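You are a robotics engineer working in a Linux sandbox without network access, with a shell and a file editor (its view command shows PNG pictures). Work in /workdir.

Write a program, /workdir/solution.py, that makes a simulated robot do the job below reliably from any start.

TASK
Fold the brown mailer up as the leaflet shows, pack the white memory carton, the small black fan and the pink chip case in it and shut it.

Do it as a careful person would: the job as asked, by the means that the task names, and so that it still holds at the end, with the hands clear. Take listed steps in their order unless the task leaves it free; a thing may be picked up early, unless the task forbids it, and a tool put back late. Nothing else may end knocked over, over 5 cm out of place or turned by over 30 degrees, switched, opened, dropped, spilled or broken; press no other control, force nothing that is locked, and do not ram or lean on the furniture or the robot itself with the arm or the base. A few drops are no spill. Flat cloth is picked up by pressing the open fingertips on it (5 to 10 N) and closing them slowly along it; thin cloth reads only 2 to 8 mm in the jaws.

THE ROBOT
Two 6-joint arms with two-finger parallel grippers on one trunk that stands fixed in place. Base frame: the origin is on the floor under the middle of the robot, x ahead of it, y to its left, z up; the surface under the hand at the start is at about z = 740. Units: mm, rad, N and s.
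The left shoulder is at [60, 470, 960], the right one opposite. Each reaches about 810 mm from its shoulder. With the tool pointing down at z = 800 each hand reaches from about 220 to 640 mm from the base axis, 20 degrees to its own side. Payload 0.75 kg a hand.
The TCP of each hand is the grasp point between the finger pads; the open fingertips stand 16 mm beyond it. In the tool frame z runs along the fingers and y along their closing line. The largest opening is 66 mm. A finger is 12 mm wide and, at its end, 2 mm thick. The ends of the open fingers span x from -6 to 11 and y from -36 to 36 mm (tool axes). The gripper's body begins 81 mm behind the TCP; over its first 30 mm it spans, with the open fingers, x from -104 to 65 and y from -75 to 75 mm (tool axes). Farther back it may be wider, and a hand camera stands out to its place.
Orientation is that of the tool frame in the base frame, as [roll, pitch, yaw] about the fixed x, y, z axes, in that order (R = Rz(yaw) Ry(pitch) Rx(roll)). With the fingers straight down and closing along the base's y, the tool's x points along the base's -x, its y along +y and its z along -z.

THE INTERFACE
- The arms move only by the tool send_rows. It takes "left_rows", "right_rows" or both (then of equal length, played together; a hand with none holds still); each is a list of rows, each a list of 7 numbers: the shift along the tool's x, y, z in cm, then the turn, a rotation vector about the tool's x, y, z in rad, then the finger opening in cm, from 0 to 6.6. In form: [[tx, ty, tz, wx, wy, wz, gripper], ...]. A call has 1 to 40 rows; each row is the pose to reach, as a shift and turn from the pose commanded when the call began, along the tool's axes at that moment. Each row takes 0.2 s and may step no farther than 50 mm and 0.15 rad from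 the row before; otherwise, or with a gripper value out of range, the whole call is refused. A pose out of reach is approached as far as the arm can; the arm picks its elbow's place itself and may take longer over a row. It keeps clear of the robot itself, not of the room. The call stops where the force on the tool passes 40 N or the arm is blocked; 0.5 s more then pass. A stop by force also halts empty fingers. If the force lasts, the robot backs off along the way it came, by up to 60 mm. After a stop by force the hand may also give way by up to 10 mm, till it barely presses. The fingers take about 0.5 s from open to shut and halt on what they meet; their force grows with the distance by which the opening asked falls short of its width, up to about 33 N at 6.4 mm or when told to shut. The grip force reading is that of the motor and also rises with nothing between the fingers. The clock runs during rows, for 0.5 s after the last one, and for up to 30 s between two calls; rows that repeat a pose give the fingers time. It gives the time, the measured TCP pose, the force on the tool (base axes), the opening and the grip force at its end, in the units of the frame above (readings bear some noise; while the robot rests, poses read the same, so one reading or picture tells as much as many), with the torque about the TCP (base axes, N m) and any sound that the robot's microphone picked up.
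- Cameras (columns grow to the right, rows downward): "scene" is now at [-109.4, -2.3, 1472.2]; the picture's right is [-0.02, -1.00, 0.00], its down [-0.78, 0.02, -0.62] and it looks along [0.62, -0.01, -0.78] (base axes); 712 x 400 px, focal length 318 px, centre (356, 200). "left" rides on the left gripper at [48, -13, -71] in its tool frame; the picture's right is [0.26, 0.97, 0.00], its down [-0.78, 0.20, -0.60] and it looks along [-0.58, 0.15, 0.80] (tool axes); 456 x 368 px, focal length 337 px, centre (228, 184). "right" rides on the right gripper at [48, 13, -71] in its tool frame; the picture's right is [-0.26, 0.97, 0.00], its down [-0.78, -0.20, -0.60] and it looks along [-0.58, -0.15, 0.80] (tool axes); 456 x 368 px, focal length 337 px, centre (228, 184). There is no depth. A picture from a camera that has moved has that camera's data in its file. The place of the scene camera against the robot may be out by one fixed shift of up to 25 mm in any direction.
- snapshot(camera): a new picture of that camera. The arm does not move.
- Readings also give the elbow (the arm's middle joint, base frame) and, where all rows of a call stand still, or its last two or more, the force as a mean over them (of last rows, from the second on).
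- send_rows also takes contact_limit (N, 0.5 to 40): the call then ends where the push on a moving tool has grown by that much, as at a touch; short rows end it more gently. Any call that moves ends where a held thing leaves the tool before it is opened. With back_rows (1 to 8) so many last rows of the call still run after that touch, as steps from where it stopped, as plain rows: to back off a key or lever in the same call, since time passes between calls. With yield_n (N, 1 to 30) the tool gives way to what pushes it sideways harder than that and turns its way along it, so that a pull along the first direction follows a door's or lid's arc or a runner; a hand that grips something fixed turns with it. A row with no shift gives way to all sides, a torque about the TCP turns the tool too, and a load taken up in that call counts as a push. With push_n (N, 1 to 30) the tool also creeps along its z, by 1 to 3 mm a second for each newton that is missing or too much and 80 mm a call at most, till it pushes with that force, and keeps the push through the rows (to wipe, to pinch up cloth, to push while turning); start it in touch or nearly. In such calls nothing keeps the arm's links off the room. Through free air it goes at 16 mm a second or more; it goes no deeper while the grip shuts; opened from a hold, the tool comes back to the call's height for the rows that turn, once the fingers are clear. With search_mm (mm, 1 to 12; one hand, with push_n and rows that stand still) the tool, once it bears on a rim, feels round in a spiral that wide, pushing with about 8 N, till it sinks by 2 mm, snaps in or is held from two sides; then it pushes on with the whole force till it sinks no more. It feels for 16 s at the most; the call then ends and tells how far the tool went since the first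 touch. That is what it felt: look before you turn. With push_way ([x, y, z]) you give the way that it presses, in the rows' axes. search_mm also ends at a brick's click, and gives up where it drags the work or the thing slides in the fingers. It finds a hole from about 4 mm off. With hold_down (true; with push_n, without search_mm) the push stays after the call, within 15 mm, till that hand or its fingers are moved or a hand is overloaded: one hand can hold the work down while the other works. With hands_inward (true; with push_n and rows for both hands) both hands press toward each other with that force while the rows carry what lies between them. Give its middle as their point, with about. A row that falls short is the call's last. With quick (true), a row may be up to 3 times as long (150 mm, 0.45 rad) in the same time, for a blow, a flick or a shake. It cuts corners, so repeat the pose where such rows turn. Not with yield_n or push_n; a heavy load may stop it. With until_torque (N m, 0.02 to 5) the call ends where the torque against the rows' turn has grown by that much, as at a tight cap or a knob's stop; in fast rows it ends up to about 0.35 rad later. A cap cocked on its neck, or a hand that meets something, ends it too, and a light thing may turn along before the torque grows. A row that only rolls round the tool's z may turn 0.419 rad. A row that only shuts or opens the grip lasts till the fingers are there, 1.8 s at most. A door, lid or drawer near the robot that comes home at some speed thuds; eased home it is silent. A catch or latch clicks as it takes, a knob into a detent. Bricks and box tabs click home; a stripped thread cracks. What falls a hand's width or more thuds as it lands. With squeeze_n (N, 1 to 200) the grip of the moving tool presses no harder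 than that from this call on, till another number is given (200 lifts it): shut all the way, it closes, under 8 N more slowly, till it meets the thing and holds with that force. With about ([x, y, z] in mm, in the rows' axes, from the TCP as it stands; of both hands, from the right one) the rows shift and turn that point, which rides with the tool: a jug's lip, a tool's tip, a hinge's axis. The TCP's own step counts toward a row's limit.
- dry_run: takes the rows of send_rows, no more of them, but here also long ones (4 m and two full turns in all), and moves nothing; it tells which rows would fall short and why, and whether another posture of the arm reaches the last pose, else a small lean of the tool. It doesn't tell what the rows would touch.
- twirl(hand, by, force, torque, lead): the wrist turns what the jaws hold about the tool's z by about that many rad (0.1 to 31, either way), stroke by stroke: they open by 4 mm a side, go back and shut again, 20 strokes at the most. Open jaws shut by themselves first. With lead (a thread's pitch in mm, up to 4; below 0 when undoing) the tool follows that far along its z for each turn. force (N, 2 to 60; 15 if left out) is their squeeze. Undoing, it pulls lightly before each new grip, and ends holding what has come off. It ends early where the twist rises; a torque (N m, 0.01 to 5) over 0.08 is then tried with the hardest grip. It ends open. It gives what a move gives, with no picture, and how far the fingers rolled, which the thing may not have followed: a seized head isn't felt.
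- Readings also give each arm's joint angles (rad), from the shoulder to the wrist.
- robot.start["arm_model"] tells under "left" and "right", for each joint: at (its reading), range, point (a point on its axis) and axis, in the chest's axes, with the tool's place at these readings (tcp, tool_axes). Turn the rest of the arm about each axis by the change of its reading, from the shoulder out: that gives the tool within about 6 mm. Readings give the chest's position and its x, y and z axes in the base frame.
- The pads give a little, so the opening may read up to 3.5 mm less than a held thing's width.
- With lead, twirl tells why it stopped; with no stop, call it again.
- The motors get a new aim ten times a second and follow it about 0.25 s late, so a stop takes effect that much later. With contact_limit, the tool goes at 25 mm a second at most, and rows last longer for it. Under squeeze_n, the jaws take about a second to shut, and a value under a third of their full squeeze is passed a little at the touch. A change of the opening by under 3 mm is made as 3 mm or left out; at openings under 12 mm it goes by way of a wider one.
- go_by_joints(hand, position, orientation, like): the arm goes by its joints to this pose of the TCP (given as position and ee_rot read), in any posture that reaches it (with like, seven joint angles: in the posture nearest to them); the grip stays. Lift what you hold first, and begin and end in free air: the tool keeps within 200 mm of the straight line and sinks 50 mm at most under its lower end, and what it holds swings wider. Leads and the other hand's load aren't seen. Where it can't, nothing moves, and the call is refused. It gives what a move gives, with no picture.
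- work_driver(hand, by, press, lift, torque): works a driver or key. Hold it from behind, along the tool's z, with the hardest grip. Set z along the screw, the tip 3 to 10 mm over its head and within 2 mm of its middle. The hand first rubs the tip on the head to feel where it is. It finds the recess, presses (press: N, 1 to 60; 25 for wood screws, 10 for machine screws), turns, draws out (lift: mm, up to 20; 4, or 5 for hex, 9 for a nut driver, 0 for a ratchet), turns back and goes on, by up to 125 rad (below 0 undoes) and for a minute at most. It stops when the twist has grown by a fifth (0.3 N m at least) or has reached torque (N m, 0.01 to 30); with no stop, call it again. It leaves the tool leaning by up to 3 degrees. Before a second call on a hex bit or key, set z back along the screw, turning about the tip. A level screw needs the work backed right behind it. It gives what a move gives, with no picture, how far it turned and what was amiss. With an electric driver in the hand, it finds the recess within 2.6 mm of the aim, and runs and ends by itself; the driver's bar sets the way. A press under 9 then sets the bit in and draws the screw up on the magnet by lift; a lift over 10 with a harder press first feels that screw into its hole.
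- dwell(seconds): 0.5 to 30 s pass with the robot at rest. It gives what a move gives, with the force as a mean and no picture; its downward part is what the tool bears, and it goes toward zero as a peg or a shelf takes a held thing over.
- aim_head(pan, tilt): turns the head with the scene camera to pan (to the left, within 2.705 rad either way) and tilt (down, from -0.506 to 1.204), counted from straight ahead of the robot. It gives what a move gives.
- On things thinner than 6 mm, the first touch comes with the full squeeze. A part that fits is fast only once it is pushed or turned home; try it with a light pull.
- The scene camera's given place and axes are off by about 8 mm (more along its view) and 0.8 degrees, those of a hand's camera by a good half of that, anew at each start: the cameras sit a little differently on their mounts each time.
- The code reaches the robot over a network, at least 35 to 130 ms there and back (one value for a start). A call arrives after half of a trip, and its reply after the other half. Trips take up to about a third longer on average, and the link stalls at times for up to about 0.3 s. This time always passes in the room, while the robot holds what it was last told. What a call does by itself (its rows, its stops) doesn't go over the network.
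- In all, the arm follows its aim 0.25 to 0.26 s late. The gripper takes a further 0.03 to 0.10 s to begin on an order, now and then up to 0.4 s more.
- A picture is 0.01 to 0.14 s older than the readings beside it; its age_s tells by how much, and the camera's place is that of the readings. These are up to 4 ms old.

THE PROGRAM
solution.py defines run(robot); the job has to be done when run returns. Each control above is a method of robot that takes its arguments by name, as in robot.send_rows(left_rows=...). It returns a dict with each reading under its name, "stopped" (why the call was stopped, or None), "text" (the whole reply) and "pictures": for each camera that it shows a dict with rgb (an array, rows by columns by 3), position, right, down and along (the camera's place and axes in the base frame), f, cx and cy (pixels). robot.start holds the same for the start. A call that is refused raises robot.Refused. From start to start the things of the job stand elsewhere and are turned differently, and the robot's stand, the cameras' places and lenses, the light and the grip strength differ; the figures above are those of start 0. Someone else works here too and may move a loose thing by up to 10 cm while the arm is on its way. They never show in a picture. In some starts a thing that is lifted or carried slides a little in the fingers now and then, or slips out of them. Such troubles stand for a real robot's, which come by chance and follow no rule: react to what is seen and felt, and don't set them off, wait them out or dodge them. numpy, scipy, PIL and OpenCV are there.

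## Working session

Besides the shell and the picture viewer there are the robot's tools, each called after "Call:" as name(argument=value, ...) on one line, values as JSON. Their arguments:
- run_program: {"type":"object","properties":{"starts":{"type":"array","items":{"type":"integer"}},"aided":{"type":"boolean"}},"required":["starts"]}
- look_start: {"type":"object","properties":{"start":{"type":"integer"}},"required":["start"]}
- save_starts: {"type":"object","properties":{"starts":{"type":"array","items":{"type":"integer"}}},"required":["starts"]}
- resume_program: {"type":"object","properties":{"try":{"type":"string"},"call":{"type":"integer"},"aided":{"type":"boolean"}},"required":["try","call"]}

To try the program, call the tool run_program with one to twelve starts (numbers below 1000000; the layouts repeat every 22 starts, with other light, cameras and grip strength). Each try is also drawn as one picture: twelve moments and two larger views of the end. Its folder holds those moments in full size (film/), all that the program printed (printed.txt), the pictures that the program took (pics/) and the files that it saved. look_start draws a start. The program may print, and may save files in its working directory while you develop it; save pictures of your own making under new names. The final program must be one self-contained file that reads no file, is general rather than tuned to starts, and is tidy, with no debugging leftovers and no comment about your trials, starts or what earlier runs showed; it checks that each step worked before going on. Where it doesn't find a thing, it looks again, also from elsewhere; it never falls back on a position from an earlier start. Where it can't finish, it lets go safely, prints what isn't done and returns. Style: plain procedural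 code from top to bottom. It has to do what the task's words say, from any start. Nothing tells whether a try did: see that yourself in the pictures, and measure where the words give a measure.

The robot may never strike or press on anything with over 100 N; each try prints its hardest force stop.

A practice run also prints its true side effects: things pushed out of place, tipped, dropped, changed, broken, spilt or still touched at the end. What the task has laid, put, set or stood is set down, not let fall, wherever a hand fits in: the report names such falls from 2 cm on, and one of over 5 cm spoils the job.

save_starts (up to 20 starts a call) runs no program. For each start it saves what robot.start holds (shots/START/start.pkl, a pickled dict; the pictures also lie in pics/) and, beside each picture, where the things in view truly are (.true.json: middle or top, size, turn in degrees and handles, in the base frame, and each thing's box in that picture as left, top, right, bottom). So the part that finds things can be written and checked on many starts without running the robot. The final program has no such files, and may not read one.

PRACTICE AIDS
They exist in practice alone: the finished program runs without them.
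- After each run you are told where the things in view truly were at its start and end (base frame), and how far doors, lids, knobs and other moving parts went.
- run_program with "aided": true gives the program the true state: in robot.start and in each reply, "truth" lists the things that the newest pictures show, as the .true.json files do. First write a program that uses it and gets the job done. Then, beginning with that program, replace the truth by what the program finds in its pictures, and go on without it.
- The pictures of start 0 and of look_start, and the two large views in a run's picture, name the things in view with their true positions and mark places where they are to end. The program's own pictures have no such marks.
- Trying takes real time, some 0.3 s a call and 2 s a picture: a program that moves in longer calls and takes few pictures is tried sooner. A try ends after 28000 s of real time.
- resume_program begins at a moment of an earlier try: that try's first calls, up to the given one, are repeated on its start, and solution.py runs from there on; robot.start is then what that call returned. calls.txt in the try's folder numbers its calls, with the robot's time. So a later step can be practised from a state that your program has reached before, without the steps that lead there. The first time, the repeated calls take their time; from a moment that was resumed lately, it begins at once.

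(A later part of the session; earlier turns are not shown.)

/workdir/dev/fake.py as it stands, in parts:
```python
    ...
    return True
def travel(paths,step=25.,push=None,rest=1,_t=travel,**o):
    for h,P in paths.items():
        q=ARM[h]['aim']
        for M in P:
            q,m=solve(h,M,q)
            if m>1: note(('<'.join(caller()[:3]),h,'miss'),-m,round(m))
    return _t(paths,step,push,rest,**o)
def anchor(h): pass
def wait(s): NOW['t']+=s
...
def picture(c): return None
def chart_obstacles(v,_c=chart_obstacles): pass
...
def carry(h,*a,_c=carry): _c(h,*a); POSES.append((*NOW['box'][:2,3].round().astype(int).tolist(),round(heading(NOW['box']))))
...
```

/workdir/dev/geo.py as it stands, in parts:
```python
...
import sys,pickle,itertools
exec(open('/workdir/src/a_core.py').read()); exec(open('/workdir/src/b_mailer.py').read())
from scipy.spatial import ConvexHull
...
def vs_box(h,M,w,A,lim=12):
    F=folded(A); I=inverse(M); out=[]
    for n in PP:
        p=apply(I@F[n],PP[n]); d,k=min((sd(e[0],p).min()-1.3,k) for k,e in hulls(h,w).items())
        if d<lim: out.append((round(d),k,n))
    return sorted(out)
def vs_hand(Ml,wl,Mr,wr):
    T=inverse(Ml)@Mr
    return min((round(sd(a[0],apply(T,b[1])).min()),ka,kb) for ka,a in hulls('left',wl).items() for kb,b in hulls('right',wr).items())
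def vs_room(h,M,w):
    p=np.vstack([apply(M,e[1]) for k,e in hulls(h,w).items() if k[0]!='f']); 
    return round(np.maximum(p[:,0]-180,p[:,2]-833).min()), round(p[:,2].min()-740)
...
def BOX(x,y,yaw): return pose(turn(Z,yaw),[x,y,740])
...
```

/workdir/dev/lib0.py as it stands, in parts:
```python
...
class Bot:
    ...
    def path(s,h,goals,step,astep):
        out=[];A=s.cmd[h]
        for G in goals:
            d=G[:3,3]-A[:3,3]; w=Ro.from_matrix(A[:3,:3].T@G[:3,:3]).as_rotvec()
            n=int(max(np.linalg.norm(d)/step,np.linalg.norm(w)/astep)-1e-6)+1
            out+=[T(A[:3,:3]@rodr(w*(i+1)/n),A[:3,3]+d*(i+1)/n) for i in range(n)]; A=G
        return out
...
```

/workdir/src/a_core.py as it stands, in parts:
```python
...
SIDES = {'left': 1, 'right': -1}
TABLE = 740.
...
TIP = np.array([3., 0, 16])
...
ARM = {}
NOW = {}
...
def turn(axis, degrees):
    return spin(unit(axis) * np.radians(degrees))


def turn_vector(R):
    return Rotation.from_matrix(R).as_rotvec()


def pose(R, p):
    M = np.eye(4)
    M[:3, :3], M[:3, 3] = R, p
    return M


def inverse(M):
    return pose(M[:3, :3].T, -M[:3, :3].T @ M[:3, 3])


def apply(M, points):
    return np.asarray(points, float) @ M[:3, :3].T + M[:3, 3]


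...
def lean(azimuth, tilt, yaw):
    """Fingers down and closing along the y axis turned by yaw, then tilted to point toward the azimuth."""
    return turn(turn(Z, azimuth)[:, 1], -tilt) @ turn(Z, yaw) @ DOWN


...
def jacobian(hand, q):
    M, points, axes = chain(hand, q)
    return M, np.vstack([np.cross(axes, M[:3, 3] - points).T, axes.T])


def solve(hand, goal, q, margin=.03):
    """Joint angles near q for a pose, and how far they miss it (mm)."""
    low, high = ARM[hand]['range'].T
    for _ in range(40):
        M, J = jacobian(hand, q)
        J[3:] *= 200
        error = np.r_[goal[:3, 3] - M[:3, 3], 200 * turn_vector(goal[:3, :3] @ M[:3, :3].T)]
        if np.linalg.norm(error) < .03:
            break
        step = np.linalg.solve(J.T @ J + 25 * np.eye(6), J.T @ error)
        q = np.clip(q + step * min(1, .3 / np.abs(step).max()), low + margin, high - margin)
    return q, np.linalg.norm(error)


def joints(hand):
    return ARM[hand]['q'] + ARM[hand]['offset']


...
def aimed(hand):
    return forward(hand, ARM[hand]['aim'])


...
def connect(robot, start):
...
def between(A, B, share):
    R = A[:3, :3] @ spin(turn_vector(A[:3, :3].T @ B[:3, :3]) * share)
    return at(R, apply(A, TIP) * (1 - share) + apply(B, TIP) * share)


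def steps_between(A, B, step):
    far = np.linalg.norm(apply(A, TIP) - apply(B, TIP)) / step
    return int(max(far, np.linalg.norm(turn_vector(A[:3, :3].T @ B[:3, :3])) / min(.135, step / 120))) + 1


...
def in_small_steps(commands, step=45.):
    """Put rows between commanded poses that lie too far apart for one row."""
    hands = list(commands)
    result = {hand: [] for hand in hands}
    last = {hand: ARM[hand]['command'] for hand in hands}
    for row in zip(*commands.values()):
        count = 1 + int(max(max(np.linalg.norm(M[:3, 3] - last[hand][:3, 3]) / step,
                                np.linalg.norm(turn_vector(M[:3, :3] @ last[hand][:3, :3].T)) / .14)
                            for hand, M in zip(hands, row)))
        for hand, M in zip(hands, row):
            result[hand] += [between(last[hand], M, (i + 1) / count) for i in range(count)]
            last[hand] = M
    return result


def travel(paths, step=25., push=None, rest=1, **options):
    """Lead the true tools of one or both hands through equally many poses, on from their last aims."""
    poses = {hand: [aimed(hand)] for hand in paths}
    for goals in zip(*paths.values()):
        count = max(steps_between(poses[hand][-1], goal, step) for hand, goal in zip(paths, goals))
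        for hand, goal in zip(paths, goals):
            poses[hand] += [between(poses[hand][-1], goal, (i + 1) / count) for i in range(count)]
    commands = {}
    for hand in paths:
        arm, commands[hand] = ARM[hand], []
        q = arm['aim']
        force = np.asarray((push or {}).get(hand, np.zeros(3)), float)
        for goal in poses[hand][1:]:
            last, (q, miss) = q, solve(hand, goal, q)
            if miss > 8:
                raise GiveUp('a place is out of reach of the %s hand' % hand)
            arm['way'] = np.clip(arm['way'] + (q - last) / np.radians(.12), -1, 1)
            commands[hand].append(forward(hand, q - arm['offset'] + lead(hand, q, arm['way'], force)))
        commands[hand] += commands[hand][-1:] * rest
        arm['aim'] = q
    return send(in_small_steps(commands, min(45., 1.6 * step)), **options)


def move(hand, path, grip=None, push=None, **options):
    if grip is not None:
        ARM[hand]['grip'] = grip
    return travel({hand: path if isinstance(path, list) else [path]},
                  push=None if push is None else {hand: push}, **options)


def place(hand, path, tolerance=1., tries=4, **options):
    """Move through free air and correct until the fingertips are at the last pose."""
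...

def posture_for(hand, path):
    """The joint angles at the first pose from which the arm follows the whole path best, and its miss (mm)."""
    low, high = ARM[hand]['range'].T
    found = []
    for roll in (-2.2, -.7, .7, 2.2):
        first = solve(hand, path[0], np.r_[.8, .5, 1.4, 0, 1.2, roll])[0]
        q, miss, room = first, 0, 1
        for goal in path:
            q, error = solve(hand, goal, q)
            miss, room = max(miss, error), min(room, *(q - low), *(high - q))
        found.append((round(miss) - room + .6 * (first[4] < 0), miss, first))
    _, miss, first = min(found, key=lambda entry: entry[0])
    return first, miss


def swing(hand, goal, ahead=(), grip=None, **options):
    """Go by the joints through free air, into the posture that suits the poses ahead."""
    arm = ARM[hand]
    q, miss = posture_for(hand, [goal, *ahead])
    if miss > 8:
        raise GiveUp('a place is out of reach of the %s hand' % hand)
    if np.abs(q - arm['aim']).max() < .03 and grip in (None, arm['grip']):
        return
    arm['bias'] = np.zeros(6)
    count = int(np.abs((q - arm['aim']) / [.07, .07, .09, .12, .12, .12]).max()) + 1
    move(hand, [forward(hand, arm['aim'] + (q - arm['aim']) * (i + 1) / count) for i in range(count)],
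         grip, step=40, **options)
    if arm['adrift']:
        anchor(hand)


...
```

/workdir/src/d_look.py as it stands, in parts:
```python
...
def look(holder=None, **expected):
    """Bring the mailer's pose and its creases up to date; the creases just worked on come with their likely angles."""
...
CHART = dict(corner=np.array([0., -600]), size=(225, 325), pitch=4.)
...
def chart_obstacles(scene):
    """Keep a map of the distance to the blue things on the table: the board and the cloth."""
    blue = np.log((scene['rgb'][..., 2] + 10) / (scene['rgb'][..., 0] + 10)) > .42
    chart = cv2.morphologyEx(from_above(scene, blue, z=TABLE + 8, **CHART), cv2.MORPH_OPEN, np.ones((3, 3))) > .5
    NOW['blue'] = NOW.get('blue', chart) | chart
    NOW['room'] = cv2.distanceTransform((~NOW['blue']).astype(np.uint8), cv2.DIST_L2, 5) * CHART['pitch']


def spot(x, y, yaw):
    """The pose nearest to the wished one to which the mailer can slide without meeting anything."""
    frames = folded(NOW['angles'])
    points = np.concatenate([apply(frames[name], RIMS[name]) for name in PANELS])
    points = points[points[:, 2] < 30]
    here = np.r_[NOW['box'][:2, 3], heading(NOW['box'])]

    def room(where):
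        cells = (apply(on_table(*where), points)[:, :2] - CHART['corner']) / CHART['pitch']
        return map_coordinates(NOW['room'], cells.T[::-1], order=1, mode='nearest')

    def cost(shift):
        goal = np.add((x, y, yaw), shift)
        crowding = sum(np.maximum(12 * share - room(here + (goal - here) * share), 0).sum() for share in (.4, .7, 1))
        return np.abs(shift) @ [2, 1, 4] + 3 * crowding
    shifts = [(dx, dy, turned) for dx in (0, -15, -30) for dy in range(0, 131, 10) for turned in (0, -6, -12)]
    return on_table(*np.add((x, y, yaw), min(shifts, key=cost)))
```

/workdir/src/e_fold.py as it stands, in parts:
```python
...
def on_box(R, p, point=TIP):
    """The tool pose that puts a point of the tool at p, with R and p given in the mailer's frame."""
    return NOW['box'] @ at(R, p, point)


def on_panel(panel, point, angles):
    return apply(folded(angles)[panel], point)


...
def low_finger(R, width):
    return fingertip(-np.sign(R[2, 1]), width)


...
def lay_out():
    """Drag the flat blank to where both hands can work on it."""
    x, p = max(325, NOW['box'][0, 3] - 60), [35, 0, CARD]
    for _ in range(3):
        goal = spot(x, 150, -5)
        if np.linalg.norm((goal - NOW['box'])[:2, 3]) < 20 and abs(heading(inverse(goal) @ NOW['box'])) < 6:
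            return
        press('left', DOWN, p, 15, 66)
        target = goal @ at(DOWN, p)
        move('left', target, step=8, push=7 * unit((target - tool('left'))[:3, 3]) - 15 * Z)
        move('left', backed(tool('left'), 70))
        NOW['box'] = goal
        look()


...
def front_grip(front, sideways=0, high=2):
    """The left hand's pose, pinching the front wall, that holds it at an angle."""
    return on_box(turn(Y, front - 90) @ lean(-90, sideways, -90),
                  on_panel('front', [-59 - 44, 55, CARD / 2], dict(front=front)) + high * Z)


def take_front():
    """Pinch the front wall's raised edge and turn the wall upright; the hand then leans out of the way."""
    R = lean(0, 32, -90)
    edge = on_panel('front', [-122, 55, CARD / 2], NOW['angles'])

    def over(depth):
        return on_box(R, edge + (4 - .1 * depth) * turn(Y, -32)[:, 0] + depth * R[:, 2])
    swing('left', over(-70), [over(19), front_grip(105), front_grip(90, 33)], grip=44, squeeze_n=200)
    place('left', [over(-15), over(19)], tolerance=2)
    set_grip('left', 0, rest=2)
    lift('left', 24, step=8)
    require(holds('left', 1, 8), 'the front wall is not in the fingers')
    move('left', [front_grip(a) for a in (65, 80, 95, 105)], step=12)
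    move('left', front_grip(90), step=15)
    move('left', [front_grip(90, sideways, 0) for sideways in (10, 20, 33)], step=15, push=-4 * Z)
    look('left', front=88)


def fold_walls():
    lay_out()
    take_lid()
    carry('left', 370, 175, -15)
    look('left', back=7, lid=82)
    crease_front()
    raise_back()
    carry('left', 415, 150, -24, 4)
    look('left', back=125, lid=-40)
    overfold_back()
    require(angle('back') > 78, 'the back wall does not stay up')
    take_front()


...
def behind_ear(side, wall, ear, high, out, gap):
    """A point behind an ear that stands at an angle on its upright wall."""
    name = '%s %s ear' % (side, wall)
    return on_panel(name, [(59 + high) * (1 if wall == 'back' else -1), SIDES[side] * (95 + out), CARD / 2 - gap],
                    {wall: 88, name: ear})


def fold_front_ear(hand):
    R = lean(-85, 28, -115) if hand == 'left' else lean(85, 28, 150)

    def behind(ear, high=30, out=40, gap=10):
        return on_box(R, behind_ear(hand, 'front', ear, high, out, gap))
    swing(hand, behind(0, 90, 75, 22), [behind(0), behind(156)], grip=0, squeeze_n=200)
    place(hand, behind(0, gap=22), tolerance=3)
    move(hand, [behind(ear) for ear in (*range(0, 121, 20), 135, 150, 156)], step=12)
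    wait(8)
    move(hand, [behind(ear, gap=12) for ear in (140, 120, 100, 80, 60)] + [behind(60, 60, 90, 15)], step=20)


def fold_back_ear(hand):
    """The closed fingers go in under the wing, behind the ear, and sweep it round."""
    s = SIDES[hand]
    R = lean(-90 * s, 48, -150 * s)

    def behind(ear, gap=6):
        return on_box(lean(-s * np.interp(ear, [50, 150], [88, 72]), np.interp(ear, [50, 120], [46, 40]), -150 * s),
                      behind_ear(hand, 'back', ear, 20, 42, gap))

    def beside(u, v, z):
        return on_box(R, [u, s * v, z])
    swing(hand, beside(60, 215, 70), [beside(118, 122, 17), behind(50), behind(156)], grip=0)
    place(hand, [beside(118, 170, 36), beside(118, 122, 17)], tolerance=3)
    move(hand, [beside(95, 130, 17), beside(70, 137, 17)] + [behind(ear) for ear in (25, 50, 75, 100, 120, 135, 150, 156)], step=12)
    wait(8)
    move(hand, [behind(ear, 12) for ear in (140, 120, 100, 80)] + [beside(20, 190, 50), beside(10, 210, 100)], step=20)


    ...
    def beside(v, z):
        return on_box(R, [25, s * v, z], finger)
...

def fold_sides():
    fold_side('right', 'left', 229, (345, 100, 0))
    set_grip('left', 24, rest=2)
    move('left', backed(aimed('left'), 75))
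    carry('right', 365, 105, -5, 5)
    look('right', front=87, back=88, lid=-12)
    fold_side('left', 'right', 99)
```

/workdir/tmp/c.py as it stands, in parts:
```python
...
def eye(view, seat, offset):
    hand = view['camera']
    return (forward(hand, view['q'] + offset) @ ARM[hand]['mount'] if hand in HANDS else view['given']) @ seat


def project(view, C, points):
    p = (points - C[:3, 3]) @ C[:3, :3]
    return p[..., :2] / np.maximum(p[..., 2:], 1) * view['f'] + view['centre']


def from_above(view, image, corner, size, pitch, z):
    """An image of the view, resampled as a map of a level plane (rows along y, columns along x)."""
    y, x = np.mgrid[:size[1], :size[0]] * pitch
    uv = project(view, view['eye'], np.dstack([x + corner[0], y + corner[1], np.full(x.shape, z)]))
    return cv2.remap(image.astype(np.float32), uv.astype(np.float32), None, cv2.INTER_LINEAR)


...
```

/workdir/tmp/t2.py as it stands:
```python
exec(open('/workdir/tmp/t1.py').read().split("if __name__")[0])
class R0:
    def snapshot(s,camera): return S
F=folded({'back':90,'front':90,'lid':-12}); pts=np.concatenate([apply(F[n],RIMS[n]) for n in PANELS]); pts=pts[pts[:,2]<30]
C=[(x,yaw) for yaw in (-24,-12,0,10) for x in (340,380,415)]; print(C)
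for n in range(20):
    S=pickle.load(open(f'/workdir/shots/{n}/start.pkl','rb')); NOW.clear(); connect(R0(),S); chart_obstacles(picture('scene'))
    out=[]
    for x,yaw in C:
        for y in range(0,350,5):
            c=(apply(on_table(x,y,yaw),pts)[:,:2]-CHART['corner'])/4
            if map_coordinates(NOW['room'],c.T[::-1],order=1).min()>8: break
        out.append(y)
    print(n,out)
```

```bash
cd /workdir && cat > tmp/t3.py <<'EOF'
exec(open('/workdir/tmp/t1.py').read().split("if __name__")[0])
class R0:
    def snapshot(s,camera): return S
ims=[]
for n in (0,9,6,8,16,13):
    S=pickle.load(open(f'/workdir/shots/{n}/start.pkl','rb')); NOW.clear(); connect(R0(),S); v=picture('scene'); chart_obstacles(v)
    print(NOW['blue'].sum(),NOW['room'].max(),NOW['room'].min())
    im=from_above(v,v['rgb'],z=748,**CHART).astype(np.uint8)[...,::-1].copy(); im[NOW['blue']]=(0,0,255); ims.append(im)
cv2.imwrite('tmp/a.png',np.hstack(ims))
EOF
python3 tmp/t3.py
```

```text
3022 578.05273 0.0
3404 764.3524 0.0
2958 671.1939 0.0
2128 643.5039 0.0
3213 770.64075 0.0
3246 762.889 0.0
```

View /workdir/tmp/a.png

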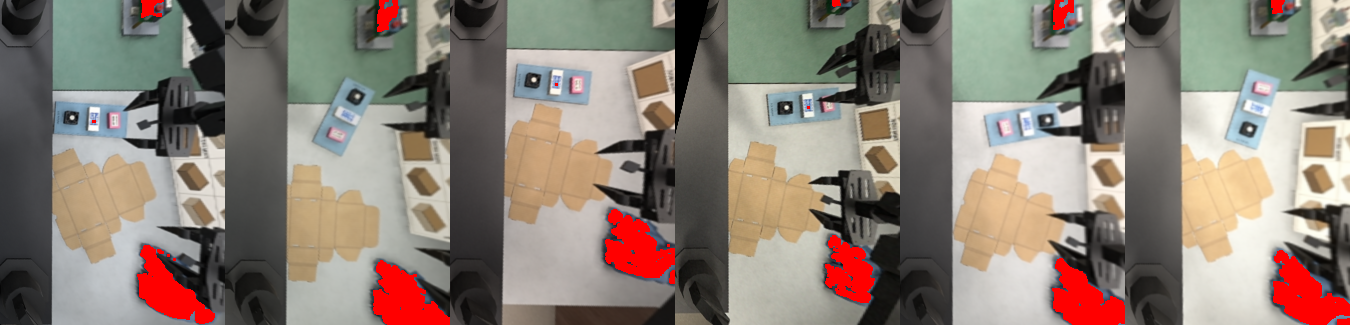

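```bash
cd /workdir && cat > tmp/t3.py <<'EOF'
exec(open('/workdir/tmp/t1.py').read().split("if __name__")[0])
import json
class R0:
    def snapshot(s,camera): return S
for n in range(20):
    S=pickle.load(open(f'/workdir/shots/{n}/start.pkl','rb')); NOW.clear(); connect(R0(),S); v=picture('scene')
    T={t['name']:t for t in json.load(open(sorted(glob.glob(f'/workdir/shots/{n}/pics/*scene*.true.json'))[0]))['things']}
    c=T['white memory carton']; M=pose(turn(Z,c['yaw']),[*c['centre'][:2],748])
    def at_(P):
        uv=project(v,v['eye'],np.array(P,float)); r=np.array([map_coordinates(v['rgb'][...,k],uv.T[::-1],order=1) for k in range(3)]).T; t=map_coordinates(v['tint'],uv.T[::-1],order=1)
        return np.median(r,0).round().astype(int),round(float(np.median(t)),2)
    print(n,'board',*at_(apply(M,[[a,b,0] for a in (-40,0,40) for b in (-42,42,-125,125)])),'green',*at_([[x,-520,740] for x in range(260,460,20)]),'table',*at_([[x,y,740] for x in (250,300,350) for y in (480,520)]+[[600,0,740]]),'tint range',np.percentile(from_above(v,v['tint'],[230,-20],(80,110),5,740),[2,10]).round(2))
EOF
python3 tmp/t3.py
```

```text
0 board [120 153 176] -0.33 green [126 157 145] -0.11 table [175 179 181] -0.01 tint range [-0.54 -0.01]
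1 board [139 156 165] -0.21 green [127 148 126] -0.08 table [167 159 150] -0.0 tint range [-0.01 -0.01]
2 board [145 173 191] -0.28 green [130 164 147] -0.16 table [199 207 207] -0.07 tint range [-0.08 -0.07]
3 board [110 134 150] -0.33 green [109 134 118] -0.12 table [149 152 154] -0.08 tint range [-0.09 -0.08]
4 board [156 189 210] -0.27 green [150 186 171] -0.08 table [191 196 197] 0.01 tint range [0.   0.01]
5 board [177 173 175] -0.04 green [141 158 130] -0.02 table [187 180 169] 0.01 tint range [-0.  0.]
6 board [146 166 183] -0.27 green [138 160 140] -0.08 table [182 175 168] -0.0 tint range [-0.02 -0.01]
7 board [126 149 156] -0.29 green [144 167 140] -0.06 table [154 151 141] -0.01 tint range [-0.52 -0.02]
8 board [133 157 166] -0.28 green [123 146 121] -0.06 table [195 194 181] -0.01 tint range [-0.03 -0.01]
9 board [132 158 169] -0.26 green [126 150 129] -0.06 table [172 148 112] 0.38 tint range [-0.13 -0.02]
10 board [135 167 192] -0.26 green [105 137 125] -0.08 table [191 200 205] 0.01 tint range [-0.54  0.01]
11 board [151 174 180] -0.27 green [142 163 134] -0.05 table [218 211 195] -0.0 tint range [-0.02 -0.01]
12 board [146 179 191] -0.29 green [145 177 151] -0.08 table [170 176 166] -0.02 tint range [-0.61 -0.05]
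13 board [169 201 216] -0.29 green [148 176 151] -0.08 table [229 228 219] -0.01 tint range [-0.08 -0.02]
14 board [142 165 164] -0.26 green [130 149 116] -0.03 table [127 122 105] 0.06 tint range [-0.01 -0.  ]
15 board [150 164 180] -0.11 green [143 176 152] -0.1 table [175 179 171] -0.03 tint range [-0.52 -0.04]
16 board [162 189 209] -0.29 green [168 195 172] -0.07 table [199 193 188] -0.01 tint range [-0.03 -0.03]
17 board [147 172 184] -0.29 green [132 161 137] -0.08 table [189 189 179] -0.01 tint range [-0.54 -0.01]
18 board [142 165 185] -0.25 green [156 196 178] -0.1 table [198 205 204] -0.0 tint range [-0.05 -0.01]
19 board [149 170 172] -0.19 green [124 144 113] -0.01 table [183 176 158] 0.05 tint range [-0.51  0.04]
```

```bash
cd /workdir && python3 - <<'EOF'
s=open('src/d_look.py').read()
s=s.replace("""    blue = np.log((scene['rgb'][..., 2] + 10) / (scene['rgb'][..., 0] + 10)) > .42
    chart = cv2.morphologyEx(from_above(scene, blue, z=TABLE + 8, **CHART), cv2.MORPH_OPEN, np.ones((3, 3))) > .5
""","""    chart = from_above(scene, scene['tint'] < -.18, z=TABLE + 8, **CHART)
    chart = cv2.morphologyEx(chart, cv2.MORPH_OPEN, np.ones((3, 3))) > .5
""")
open('src/d_look.py','w').write(s)
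EOF
python3 tmp/t2.py
```

```text
[(340, -24), (380, -24), (415, -24), (340, -12), (380, -12), (415, -12), (340, 0), (380, 0), (415, 0), (340, 10), (380, 10), (415, 10)]
0 [175, 175, 180, 180, 185, 190, 180, 185, 185, 185, 185, 190]
1 [0, 0, 50, 0, 0, 140, 0, 160, 165, 0, 160, 165]
2 [0, 5, 60, 15, 85, 125, 90, 120, 120, 115, 115, 125]
3 [55, 105, 105, 110, 115, 120, 115, 120, 120, 110, 115, 120]
4 [105, 120, 100, 125, 115, 105, 120, 115, 90, 120, 90, 70]
5 [0, 50, 100, 50, 115, 135, 110, 140, 155, 125, 145, 150]
6 [25, 25, 35, 35, 40, 45, 40, 40, 45, 35, 40, 45]
7 [0, 0, 65, 0, 0, 145, 0, 130, 215, 0, 210, 210]
8 [0, 55, 120, 25, 140, 140, 135, 140, 140, 130, 140, 140]
9 [100, 175, 210, 190, 225, 240, 225, 240, 255, 230, 250, 250]
10 [10, 25, 35, 35, 50, 60, 45, 60, 80, 50, 70, 80]
11 [0, 0, 40, 0, 0, 130, 0, 150, 160, 140, 150, 155]
12 [0, 0, 0, 0, 5, 55, 15, 55, 50, 45, 50, 55]
13 [0, 55, 130, 0, 130, 200, 0, 200, 210, 190, 200, 215]
14 [0, 10, 45, 25, 50, 55, 45, 50, 55, 45, 50, 55]
15 [0, 0, 5, 5, 15, 25, 10, 20, 30, 10, 20, 30]
16 [95, 175, 220, 180, 225, 220, 220, 220, 220, 220, 225, 215]
17 [95, 95, 85, 105, 90, 85, 100, 95, 80, 100, 85, 70]
18 [45, 110, 160, 120, 170, 195, 175, 195, 190, 185, 190, 195]
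19 [0, 0, 10, 10, 15, 5, 15, 15, 10, 15, 10, 0]
```

```bash
cd /workdir && cat > tmp/t4.py <<'EOF'
exec(open('/workdir/tmp/t1.py').read().split("if __name__")[0])
def qq(h,path):
    D=[path[0]]
    for M in path[1:]:
        n=steps_between(D[-1],M,30); A=D[-1]; D+=[between(A,M,(i+1)/n) for i in range(n)]
    q,m=posture_for(h,D); Q=[q]; miss=0
    for M in D: q,e=solve(h,M,q); Q.append(q); miss=max(miss,e)
    Q=np.array(Q); lo,hi=ARM[h]['range'].T; r=min(vs_room(h,M,0)[0] for M in path)
    s=abs(Q[:,4]).min(); mg=np.minimum(Q-lo,hi-Q).min()
    return ('M' if miss>1 else '')+('S' if s<.18 else '')+('L' if mg<.1 else '')+('P' if r<15 else '') or 'ok'
hand='right'; s=-1
def back(yaw,az=(88,72),t=(46,40)):
    R = lean(90, t[0]+2, yaw)
    behind=lambda ear,gap=6: on_box(lean(np.interp(ear,[50,150],az),np.interp(ear,[50,120],t),yaw),behind_ear(hand,'back',ear,20,42,gap))
    bs=lambda u,v,z: on_box(R,[u,s*v,z])
    return [bs(60,215,70),bs(118,170,36),bs(118,122,17),bs(70,137,17)]+[behind(e) for e in (25,50,100,156)]+[bs(20,190,50)]
def front(yaw,az=85,t=28):
    b=lambda ear,high=30,out=40,gap=10: on_box(lean(az,t,yaw),behind_ear(hand,'front',ear,high,out,gap))
    return [b(0,90,75,22),b(0,gap=22),b(60),b(120),b(156),b(60,60,90,15)]
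def rais(az=112):
    R=lean(az,40,az-90); f=low_finger(R,66)
    u=lambda a,out: on_box(R,on_panel('right outer',[25,-(98.25+out),0],{'right outer':a}),f)
    return [on_box(R,[25,-265,80],f),on_box(R,[25,-210,15],f),u(40,110),u(97,100),on_box(R,[25,-280,140],f)]
if __name__=='__main__':
  for yaw in (-24,-10,0,10):
    for x in (365,400):
        for y in (150,200,250):
            NOW['box']=BOX(x,y,yaw)
            print((x,y,yaw),'back',*[qq(hand,back(w)) for w in (120,135,150,165)],'| front',*[qq(hand,front(w)) for w in (115,135,150)],'| raise',*[qq(hand,rais(a)) for a in (90,112)],'| left',qq('left',[front_grip(90,33,0)]))
EOF
python3 tmp/t4.py
```

```text
(365, 150, -24) back MSL MSLP MSLP MSL | front P P P | raise S ok | left ok
(365, 200, -24) back MSL MSLP MSLP MSL | front P P P | raise S ok | left ok
(365, 250, -24) back MSL MSLP MSLP MSL | front MLP MLP MLP | raise S ok | left ok
(400, 150, -24) back S S S S | front P P P | raise S ok | left ok
(400, 200, -24) back S MSL MSL MSL | front LP LP LP | raise S ok | left ok
(400, 250, -24) back MSL MSL MSL MSL | front MLP MLP MLP | raise SL ML | left ok
(365, 150, -10) back S MSL MSL MSL | front P P P | raise ok ok | left ok
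(365, 200, -10) back ok ok ML ML | front P P P | raise ok ok | left ok
(365, 250, -10) back ML ML ML ML | front MLP MLP MLP | raise L ML | left ok
(400, 150, -10) back ok L ML ML | front ok ok ok | raise ok ok | left ok
(400, 200, -10) back ok ok ML ML | front ok ok ok | raise ok ML | left ok
(400, 250, -10) back ML ML ML ML | front ML ML ML | raise ML ML | left ok
(365, 150, 0) back ok ok ML ML | front ok ok ok | raise ok ok | left ok
(365, 200, 0) back L L L ML | front ok ok ok | raise ok ML | left ok
(365, 250, 0) back ML ML ML ML | front ML ML ML | raise ML ML | left ok
(400, 150, 0) back L L ML ML | front ok ok ok | raise ok ok | left ok
(400, 200, 0) back ML ML ML ML | front L L ok | raise L ML | left ok
(400, 250, 0) back ML ML ML ML | front ML ML ML | raise ML ML | left ok
(365, 150, 10) back ML ML ML ML | front ok ok ok | raise ok ML | left ok
(365, 200, 10) back ML ML ML ML | front ok ok ok | raise ML ML | left ok
(365, 250, 10) back ML ML ML ML | front ML ML ML | raise ML ML | left ok
(400, 150, 10) back ML ML ML ML | front ok ok ok | raise ok ML | left ok
(400, 200, 10) back ML ML ML ML | front ML ML ML | raise ML ML | left ok
(400, 250, 10) back ML ML ML ML | front ML ML ML | raise ML ML | left ok
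```

```bash
cd /workdir && python3 - <<'EOF'
s=open('src/a_core.py').read()
old=s[s.index("def solve(hand"):s.index("def joints(hand)")]
new='''def solve(hand, goal, q, margin=.03, calm=0.):
    """Joint angles near q for a pose, and how far they miss it (mm). Calm keeps a straight wrist from spinning."""
    low, high = ARM[hand]['range'].T
    start, stay = q, np.array([0, 0, 0, calm, 0, calm]) ** 2
    for _ in range(40):
        M, J = jacobian(hand, q)
        J[3:] *= 200
        error = np.r_[goal[:3, 3] - M[:3, 3], 200 * turn_vector(goal[:3, :3] @ M[:3, :3].T)]
        step = np.linalg.solve(J.T @ J + np.diag(stay + 25), J.T @ error + stay * (start - q))
        if np.abs(step).max() < 3e-5:
            break
        q = np.clip(q + step * min(1, .3 / np.abs(step).max()), low + margin, high - margin)
    return q, np.linalg.norm(error[:3]) + np.linalg.norm(error[3:]) / 5


'''
s=s.replace(old,new)
s=s.replace("last, (q, miss) = q, solve(hand, goal, q)","last, (q, miss) = q, solve(hand, goal, q, calm=30)")
old=s[s.index("def posture_for"):s.index("def swing(")]
new='''def posture_for(hand, path):
    """The joint angles at the first pose from which the arm follows the whole path best, and its miss (mm)."""
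    low, high = ARM[hand]['range'].T
    poses = [between(A, B, share) for A, B in zip(path, path[1:]) for share in np.linspace(0, 1, steps_between(A, B, 30) + 1)[1:]]
    found = []
    for roll in (-2.2, -.7, .7, 2.2):
        first, miss = solve(hand, path[0], np.r_[.8, .5, 1.4, 0, 1.2, roll])
        if any(np.abs(first - other).max() < .05 for _, _, other in found):
            continue
        q, room = first, min(1, *(first - low), *(high - first))
        for goal in poses:
            q, error = solve(hand, goal, q, calm=30)
            miss, room = max(miss, error), min(room, *(q - low), *(high - q))
        found.append((round(miss / 2) - room + .6 * (first[4] < 0), miss, first))
    _, miss, first = min(found, key=lambda entry: entry[0])
    return first, miss


'''
s=s.replace(old,new); open('src/a_core.py','w').write(s)
s=open('tmp/t4.py').read()
s=s.replace("q,e=solve(h,M,q)","q,e=solve(h,M,q,calm=30)").replace("('M' if miss>1 else '')+('S' if s<.18 else '')","('M%.0f'%miss if miss>3 else '')+('s' if s<.18 else '')").replace("for yaw in (-24,-10,0,10):\n    for x in (365,400):\n        for y in (150,200,250):","for yaw in (-36,-24,-12):\n    for x in (350,385,415):\n        for y in (110,160,210):").replace("(120,135,150,165)","(135,150)").replace("(115,135,150)","(115,150)")
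open('tmp/t4.py','w').write(s)
EOF
python3 tmp/t4.py; sed -i 's/C=\[(x,yaw) for yaw in (-24,-12,0,10) for x in (340,380,415)\]/C=[(x,yaw) for yaw in (-36,-24,-12) for x in (350,385,415)]/; s/for n in range(20)/for n in (0,4,8,9,13,16,18)/' tmp/t2.py; python3 tmp/t2.py
```

```text
(350, 110, -36) back M10P M9P | front P P | raise M16sP M11sP | left ok
(350, 160, -36) back M12LP M12LP | front P P | raise M13sLP M10sP | left ok
(350, 210, -36) back M11sP M11sP | front M8LP M5LP | raise M4LP M4sP | left ok
(385, 110, -36) back M12P M12P | front P P | raise M17sL M7 | left ok
(385, 160, -36) back M15LP M15LP | front P P | raise M8sL M7s | left ok
(385, 210, -36) back M15sP M15sP | front M42LP M50LP | raise M5s M4s | left ok
(415, 110, -36) back M17sP M16sP | front P P | raise M11s M5 | left ok
(415, 160, -36) back M19sLP M19sLP | front P P | raise M9sL M5 | left ok
(415, 210, -36) back M21sLP M21sLP | front M190LP M191LP | raise M4s ok | left ok
(350, 110, -24) back M8sP M8sP | front P P | raise M19s ok | left ok
(350, 160, -24) back M7sLP M8sP | front P P | raise M12sL ok | left ok
(350, 210, -24) back M6sLP M6sP | front P P | raise s ok | left ok
(385, 110, -24) back M4sL M4s | front P P | raise M12s ok | left ok
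(385, 160, -24) back M3s sL | front P P | raise M10s ok | left ok
(385, 210, -24) back M9s M8sL | front LP LP | raise M4s ok | left ok
(415, 110, -24) back M4s M4sL | front P P | raise M8 ok | left ok
(415, 160, -24) back M9s M8sL | front P P | raise M7s ok | left ok
(415, 210, -24) back M17s M17sL | front M56LP M49LP | raise M3s ok | left ok
(350, 110, -12) back M11sL M6sL | front P P | raise M4 ok | left ok
(350, 160, -12) back M14sL M13sL | front P P | raise M4 ok | left ok
(350, 210, -12) back M21s M20sL | front P P | raise M3 ok | left ok
(385, 110, -12) back M10sL M12sL | front P P | raise ok ok | left ok
(385, 160, -12) back M16s M16sL | front P P | raise ok ok | left ok
(385, 210, -12) back M10 M10L | front P P | raise ok ok | left ok
(415, 110, -12) back M11sL M11sL | front ok ok | raise ok ok | left ok
(415, 160, -12) back M10 M10L | front ok ok | raise ok ok | left ok
(415, 210, -12) back M8L M8L | front M24L M15L | raise ok M144L | left ok
[(350, -36), (385, -36), (415, -36), (350, -24), (385, -24), (415, -24), (350, -12), (385, -12), (415, -12)]
0 [155, 160, 160, 175, 175, 180, 180, 185, 190]
4 [50, 90, 105, 115, 115, 100, 120, 110, 105]
8 [0, 15, 55, 0, 70, 120, 65, 140, 140]
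9 [70, 120, 155, 120, 185, 210, 205, 230, 240]
13 [0, 35, 80, 0, 65, 130, 5, 150, 200]
16 [75, 130, 160, 120, 185, 220, 210, 225, 220]
18 [5, 55, 95, 60, 115, 160, 135, 180, 195]
```

```bash
cd /workdir && python3 - <<'EOF'
s=open('src/a_core.py').read()
s=s.replace("J[3:] *= 200","J[3:] *= 50").replace("200 * turn_vector(goal[:3, :3] @ M[:3, :3].T)","50 * turn_vector(goal[:3, :3] @ M[:3, :3].T)").replace("np.diag(stay + 25)","np.diag(stay + 4)").replace("np.linalg.norm(error[:3]) + np.linalg.norm(error[3:]) / 5","np.linalg.norm(error)").replace("calm=30","calm=6")
open('src/a_core.py','w').write(s)
EOF
sed -i 's/calm=30/calm=6/' tmp/t4.py; python3 tmp/t4.py
```

```text
(350, 110, -36) back M3P M3P | front P P | raise M5sP M3sP | left ok
(350, 160, -36) back M3LP M3LP | front P P | raise M15sLP M4sP | left ok
(350, 210, -36) back M3sP M3sP | front M9LP M6LP | raise M4LP sP | left ok
(385, 110, -36) back M4P M4P | front P P | raise M7s ok | left ok
(385, 160, -36) back M5LP M8LP | front P P | raise M9sL s | left ok
(385, 210, -36) back M5sP M5sP | front M43LP M50LP | raise s s | left ok
(415, 110, -36) back M5sP M5sLP | front P P | raise M4s ok | left ok
(415, 160, -36) back M7sLP M16sLP | front P P | raise M3sL ok | left ok
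(415, 210, -36) back M7sLP M7sLP | front M166LP M167LP | raise s ok | left ok
(350, 110, -24) back M4sLP M4sLP | front P P | raise M9s ok | left ok
(350, 160, -24) back M4sP M4sP | front P P | raise M7s ok | left ok
(350, 210, -24) back M3sP M3sP | front P P | raise s ok | left ok
(385, 110, -24) back s s | front P P | raise M4s ok | left ok
(385, 160, -24) back s sL | front P P | raise M4s ok | left ok
(385, 210, -24) back M4s M4s | front LP LP | raise s ok | left ok
(415, 110, -24) back s sL | front P P | raise ok ok | left ok
(415, 160, -24) back M3s M3s | front P P | raise s ok | left ok
(415, 210, -24) back M8sL M8sL | front M53LP M47LP | raise s ok | left ok
(350, 110, -12) back M13sL M4sL | front P P | raise ok ok | left ok
(350, 160, -12) back M7sL M13sL | front P P | raise ok ok | left ok
(350, 210, -12) back M5s M6sL | front P P | raise ok ok | left ok
(385, 110, -12) back M7sL M11sL | front P P | raise ok ok | left ok
(385, 160, -12) back M5s M8sL | front P P | raise ok ok | left ok
(385, 210, -12) back M3 M4L | front P P | raise ok ok | left ok
(415, 110, -12) back M4sL M13sL | front ok ok | raise ok ok | left ok
(415, 160, -12) back ok M3L | front ok ok | raise ok ok | left ok
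(415, 210, -12) back L L | front M24L M15L | raise ok M122L | left ok
```

```bash
cd /workdir && cat > tmp/t5.py <<'EOF'
exec(open('/workdir/tmp/t4.py').read().split("if __name__")[0])
def q2(h,path):
    D=[path[0]]
    for M in path[1:]:
        n=steps_between(D[-1],M,14); A=D[-1]; D+=[between(A,M,(i+1)/n) for i in range(n)]
    q,m=posture_for(h,path); Q=[q]; miss=0
    for M in D: q,e=solve(h,M,q,calm=6); Q.append(q); miss=max(miss,e)
    Q=np.array(Q); lo,hi=ARM[h]['range'].T; r=min(vs_room(h,M,0)[0] for M in path)
    return '%.0f/%.2f/%.1f/%d'%(miss,np.minimum(Q-lo,hi-Q).min(),abs(np.diff(Q,axis=0)).max(),r)
BS=[(395,130,-22),(395,165,-22),(395,200,-22),(380,170,-26)]
def allb(f):
    o=[]
    for B in BS: NOW['box']=BOX(*B); o.append(q2(hand,f()))
    return o
A={'front':88,'back':88,'lid':-12}
for az,t,yaw in itertools.product((105,120),(28,35),(100,150,190)):
    o=allb(lambda: front(yaw,az,t)); NOW['box']=np.eye(4); P=front(yaw,az,t); Lh=front_grip(90,33,0)
    print('front',az,t,yaw,*o,min(vs_hand(Lh,0,M,0)[0] for M in P[1:5]),min([c for M in P[1:5] for c in vs_box(hand,M,0,{**A,'right front ear':-90},25) if 'ear' not in c[2]]+[(25,)]))
for az,t,yaw in itertools.product(((80,80),(75,70),(70,62)),((45,42),(40,36)),(115,135)):
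    def f():
        P=back(yaw,az,t); R=lean(az[0],t[0],yaw)
        return [on_box(R,apply(inverse(NOW['box'])@M,TIP)) for M in P[:4]]+P[4:-1]+[on_box(R,[20,-190,50])]
    o=allb(f); NOW['box']=np.eye(4); P=f()
    print('back',az,t,yaw,*o,min(vs_room(hand,BOX(400,0,0)@M,0)[1] for M in P),min([c for M in P[1:-1] for c in vs_box(hand,M,0,{**A,'right front ear':90},25) if 'back ear' not in c[2] and c[2] not in('base','right outer')]+[(25,)]))
EOF
python3 tmp/t5.py
```

```text
Traceback (most recent call last):
  File "/workdir/tmp/t5.py", line 1, in <module>
    exec(open('/workdir/tmp/t4.py').read().split("if __name__")[0])
    ~~~~^^^^^^^^^^^^^^^^^^^^^^^^^^^^^^^^^^^^^^^^^^^^^^^^^^^^^^^^^^^
  File "<string>", line 1
    exec(open('/workdir/tmp/t1.py').read().split("
                                                 ^
SyntaxError: unterminated string literal (detected at line 1)
```

```bash
cd /workdir && sed -i '1s/.*/__name__="x"; exec(open("\/workdir\/tmp\/t1.py").read())/' tmp/t4.py && sed -i '1s/.*/exec(open("\/workdir\/tmp\/t4.py").read())/' tmp/t5.py && python3 tmp/t5.py | sed "s/'//g"
```

```text
front 105 28 100 0/0.36/0.1/13 0/0.24/0.1/13 0/0.07/0.1/13 0/0.25/0.1/13 24 (1, body, right wing)
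front 105 28 150 0/0.36/0.1/6 0/0.25/0.1/6 0/0.08/0.1/6 0/0.26/0.1/-3 44 (4, f+, front)
front 105 28 190 0/0.37/0.1/14 0/0.25/0.1/14 0/0.10/0.1/14 0/0.26/0.1/3 48 (10, f-, front)
front 105 35 100 0/0.40/0.1/6 0/0.30/0.1/6 0/0.17/0.1/6 0/0.31/0.1/5 33 (0, body, right wing)
front 105 35 150 0/0.40/0.1/1 0/0.30/0.1/1 0/0.18/0.1/1 0/0.31/0.1/-11 54 (4, f+, front)
front 105 35 190 0/0.31/0.1/6 0/0.31/0.1/6 0/0.19/0.1/6 0/0.32/0.1/0 58 (10, f+, front)
front 120 28 100 0/0.31/0.1/23 0/0.18/0.1/23 46/0.03/0.2/23 0/0.20/0.1/19 23 (-8, body, right wing)
front 120 28 150 0/0.31/0.1/16 0/0.19/0.1/16 36/0.03/0.2/16 0/0.21/0.1/5 40 (8, f+, front)
front 120 28 190 0/0.32/0.1/23 0/0.20/0.1/23 24/0.03/0.2/23 0/0.22/0.1/13 44 (5, cube, right wing)
front 120 35 100 0/0.34/0.1/18 0/0.23/0.1/18 0/0.09/0.1/18 0/0.26/0.1/14 31 (-14, body, right wing)
front 120 35 150 0/0.35/0.1/14 0/0.24/0.1/14 0/0.10/0.1/14 0/0.27/0.1/1 50 (5, body, right wing)
front 120 35 190 0/0.32/0.1/17 0/0.25/0.1/17 0/0.11/0.1/17 0/0.27/0.1/13 54 (1, cube, right wing)
back (80, 80) (45, 42) 115 2/0.39/0.1/39 3/0.30/0.3/39 4/0.20/0.3/39 9/0.03/0.3/14 26 (-18, body, right wing)
back (80, 80) (45, 42) 135 4/0.03/0.1/36 3/0.30/0.3/36 8/0.03/0.2/36 9/0.03/0.3/11 32 (-10, body, right wing)
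back (80, 80) (40, 36) 115 6/0.37/0.5/44 3/0.27/0.2/44 1/0.15/0.1/44 5/0.29/0.4/19 34 (-19, hous, right wing)
back (80, 80) (40, 36) 135 6/0.08/0.5/39 3/0.27/0.2/39 1/0.15/0.1/39 5/0.29/0.4/16 40 (-10, body, right wing)
back (75, 70) (45, 42) 115 6/0.39/0.2/34 4/0.29/0.3/34 6/0.18/0.5/34 2/0.30/0.2/10 27 (-10, hous, right wing)
back (75, 70) (45, 42) 135 6/0.39/0.2/31 5/0.29/0.3/31 6/0.18/0.5/31 2/0.30/0.2/7 30 (0, body, right wing)
back (75, 70) (40, 36) 115 3/0.36/0.2/40 3/0.26/0.1/40 2/0.13/0.1/40 3/0.27/0.2/15 35 (-16, hous, right wing)
back (75, 70) (40, 36) 135 5/0.03/0.1/35 3/0.26/0.1/35 2/0.13/0.1/35 3/0.27/0.2/12 41 (-5, hous, right wing)
back (70, 62) (45, 42) 115 3/0.30/0.3/29 3/0.27/0.3/29 3/0.15/0.2/29 1/0.27/0.2/6 28 (-8, hous, right wing)
back (70, 62) (45, 42) 135 6/0.03/0.3/27 3/0.27/0.3/27 3/0.15/0.2/27 1/0.27/0.2/3 29 (2, cf+, right front ear)
back (70, 62) (40, 36) 115 4/0.35/0.4/35 3/0.24/0.1/35 2/0.10/0.1/35 2/0.24/0.1/12 37 (-13, hous, right wing)
back (70, 62) (40, 36) 135 4/0.35/0.4/31 4/0.24/0.1/31 2/0.10/0.1/31 2/0.24/0.1/9 40 (-4, hous, right wing)
```

```bash
cd /workdir && sed -i 's/itertools.product((105,120),(28,35),(100,150,190))/itertools.product((112,),(28,),(180,200))/; s/itertools.product(((80,80),(75,70),(70,62)),((45,42),(40,36)),(115,135))/itertools.product(((88,72),(75,70),(68,66)),((46,40),(42,40)),(150,170,190))/' tmp/t5.py && python3 tmp/t5.py | sed "s/'//g"
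```

```text
front 112 28 180 0/0.35/0.1/23 0/0.23/0.1/23 0/0.06/0.1/23 0/0.24/0.1/-2 47 (11, f+, front)
front 112 28 200 0/0.35/0.1/12 0/0.23/0.1/12 0/0.06/0.1/12 0/0.25/0.1/12 46 (6, cube, right wing)
back (88, 72) (46, 40) 150 2/0.38/0.1/43 3/0.29/0.3/43 6/0.18/0.5/43 4/0.07/0.2/15 28 (3, f+, right front ear)
back (88, 72) (46, 40) 170 1/0.25/0.1/26 3/0.05/0.2/26 6/0.18/0.5/26 4/0.30/0.3/14 27 (-5, cube, right wing)
back (88, 72) (46, 40) 190 1/0.38/0.1/18 3/0.29/0.2/18 6/0.10/0.5/18 4/0.30/0.3/-5 24 (-12, cube, right wing)
back (88, 72) (42, 40) 150 16/0.03/0.2/47 23/0.03/0.5/47 3/0.18/0.3/47 3/0.30/0.3/18 36 (-1, body, right wing)
back (88, 72) (42, 40) 170 4/0.38/0.3/29 7/0.30/0.6/29 3/0.03/0.4/29 6/0.03/0.2/20 35 (-5, cube, right wing)
back (88, 72) (42, 40) 190 3/0.23/0.3/21 6/0.03/0.5/21 15/0.03/0.7/21 3/0.22/0.3/-1 33 (-12, cube, right wing)
back (75, 70) (46, 40) 150 7/0.38/0.6/30 8/0.28/0.8/30 7/0.10/0.6/30 3/0.26/0.3/3 26 (2, f+, right front ear)
back (75, 70) (46, 40) 170 8/0.15/0.2/13 28/0.03/0.5/13 7/0.07/0.6/13 3/0.25/0.3/-2 26 (-9, body, right wing)
back (75, 70) (46, 40) 190 9/0.03/0.2/4 26/0.03/0.3/4 7/0.04/0.6/4 3/0.24/0.3/-15 22 (-10, cube, right wing)
back (75, 70) (42, 40) 150 4/0.07/0.1/33 5/0.28/0.4/33 5/0.03/0.1/33 2/0.29/0.2/8 35 (2, f+, right front ear)
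back (75, 70) (42, 40) 170 5/0.19/0.1/17 5/0.29/0.4/17 5/0.17/0.2/17 2/0.29/0.2/5 35 (-12, body, right wing)
back (75, 70) (42, 40) 190 5/0.19/0.1/9 5/0.29/0.3/9 5/0.17/0.2/9 2/0.29/0.2/-11 31 (-12, body, right wing)
back (68, 66) (46, 40) 150 3/0.04/0.3/24 3/0.28/0.3/24 2/0.16/0.2/24 2/0.28/0.2/-2 27 (-3, body, right wing)
back (68, 66) (46, 40) 170 3/0.03/0.3/6 3/0.28/0.3/6 2/0.16/0.2/6 2/0.28/0.2/-9 24 (-11, body, right wing)
back (68, 66) (46, 40) 190 3/0.03/0.3/-2 3/0.28/0.3/-2 2/0.16/0.2/-2 2/0.28/0.2/-20 22 (-9, body, right wing)
back (68, 66) (42, 40) 150 3/0.37/0.2/27 3/0.28/0.2/27 2/0.16/0.2/27 1/0.28/0.1/3 35 (-4, body, right wing)
back (68, 66) (42, 40) 170 3/0.37/0.2/11 3/0.28/0.2/11 2/0.16/0.2/11 1/0.28/0.1/-3 33 (-16, body, right wing)
back (68, 66) (42, 40) 190 3/0.36/0.2/3 3/0.28/0.2/3 2/0.16/0.2/3 1/0.28/0.1/-15 31 (-15, body, right wing)
```

```bash
cd /workdir && python3 - <<'EOF'
s=open('src/d_look.py').read()
s=s.replace("def spot(x, y, yaw):","def spot(x, y, yaw, nearer=(0,), turns=(0,)):").replace("for dx in (0, -15, -30) for dy in range(0, 131, 10) for turned in (0, -6, -12)]","for dx in nearer for dy in range(0, 131, 10) for turned in turns]")
open('src/d_look.py','w').write(s)
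s=open('src/e_fold.py').read()
s=s.replace("goal = spot(x, 150, -5)","goal = spot(x, 150, -5, (0, -15), (0, -6, -12))")
s=s.replace("    R = lean(-85, 28, -115) if hand == 'left' else lean(85, 28, 150)\n","    R = lean(-112 * SIDES[hand], 28, 180)\n")
s=s.replace("R = lean(-90 * s, 48, -150 * s)","R = lean(-82 * s, 45, -150 * s)").replace("[88, 72]), np.interp(ear, [50, 120], [46, 40])","[82, 72]), np.interp(ear, [50, 120], [45, 40])")
s=s.replace("""    swing(hand, beside(60, 215, 70), [beside(118, 122, 17), behind(50), behind(156)], grip=0)
    place(hand, [beside(118, 170, 36), beside(118, 122, 17)], tolerance=3)
    move(hand, [beside(95, 130, 17), beside(70, 137, 17)] + [behind(ear) for ear in (25, 50, 75, 100, 120, 135, 150, 156)], step=12)
    wait(8)
    move(hand, [behind(ear, 12) for ear in (140, 120, 100, 80)] + [beside(20, 190, 50), beside(10, 210, 100)], step=20)
""","""    way_in = [beside(118, 170, 36), beside(118, 122, 17)]
    sweep = [beside(95, 130, 17), beside(70, 137, 17)] + [behind(ear) for ear in (25, 50, 75, 100, 120, 135, 150, 156)]
    way_out = [behind(ear, 12) for ear in (140, 120, 100, 80)] + [beside(20, 190, 50), beside(10, 210, 100)]
    swing(hand, beside(60, 215, 70), way_in + sweep + way_out, grip=0)
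    place(hand, way_in, tolerance=3)
    move(hand, sweep, step=12)
    wait(8)
    move(hand, way_out, step=20)
""")
s=s.replace("""    move('left', [front_grip(90, sideways, 0) for sideways in (10, 20, 33)], step=15, push=-4 * Z)
    look('left', front=88)
""","""    move('left', [front_grip(90, sideways, 0) for sideways in (10, 20, 33)], step=15, push=-4 * Z)
    NOW['angles']['front'] = 88
""")
s=s.replace("""def fold_sides():
""","""def fold_sides():
    carry('left', 395, 130, -22, 8)
    look('left', front=88)
""").replace("carry('left', 370, 175, -15)","carry('left', 385, 160, -15)")
open('src/e_fold.py','w').write(s)
s=open('src/a_core.py').read()
s=s.replace("if miss > 8:","if miss > 12:"); open('src/a_core.py','w').write(s)
s=open('dev/fake.py').read()
s=s.replace("""        for M in P:
            q,m=solve(h,M,q)
            if m>1:""","""        for M in P[-1:]:
            m=np.linalg.norm(apply(M,TIP)-apply(aimed(h),TIP))
            if m>2:""").replace("def travel(paths,step=25.,push=None,rest=1,_t=travel,**o):\n","def travel(paths,step=25.,push=None,rest=1,_t=travel,**o):\n    r=_t(paths,step,push,rest,**o)\n").replace("    return _t(paths,step,push,rest,**o)","    return r")
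open('dev/fake.py','w').write(s)
EOF
python3 dev/fake.py -f 6 9
```

```text
GIVEUP a place is out of reach of the right hand ['shut', 'fold_wing', 'place', 'move', 'travel', 'travel']
6 t 525 [(325,150,-5),(385,160,-15),(415,150,-24),(395,130,-22),(345,100,0),(365,105,-5),(345,85,35),(402,100,0)]
    press<hold_down<take_lid right plate 14
    stand_lid_up<take_lid<take_lid left limit q2
    take_front<fold_walls<do_job left jump 0.58 q5 0.25
    swing<fold_back_ear<fold_side right right wing (13, 'body')
    fold_back_ear<fold_side<fold_sides right table 27
    fold_front_ear<fold_side<fold_sides left limit q6
    fold_back_ear<fold_side<fold_sides left table 29
    pack<pack_all<do_job right base (3, 'f+')
    pack<pack_all<do_job right limit q2
    set_grip<pack<pack_all right limit q2
GIVEUP a place is out of reach of the right hand ['fold_sides', 'fold_side', 'fold_front_ear', 'swing']
9 t 183 [(325,210,-5),(385,220,-15),(415,220,-24),(395,210,-22)]
    press<hold_down<take_lid right plate 10
    press<hold_down<take_lid right table 22
    take_lid<take_lid<fold_walls right plate 7
    press<hold_down<crease_front right plate 10
    press<hold_down<crease_front right table 12
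    crease_front<fold_walls<do_job right plate 0
    crease_front<fold_walls<do_job right table 22
    press<hold_down<raise_back right table 11
    take_front<fold_walls<do_job left jump 0.46 q5 -0.20
```

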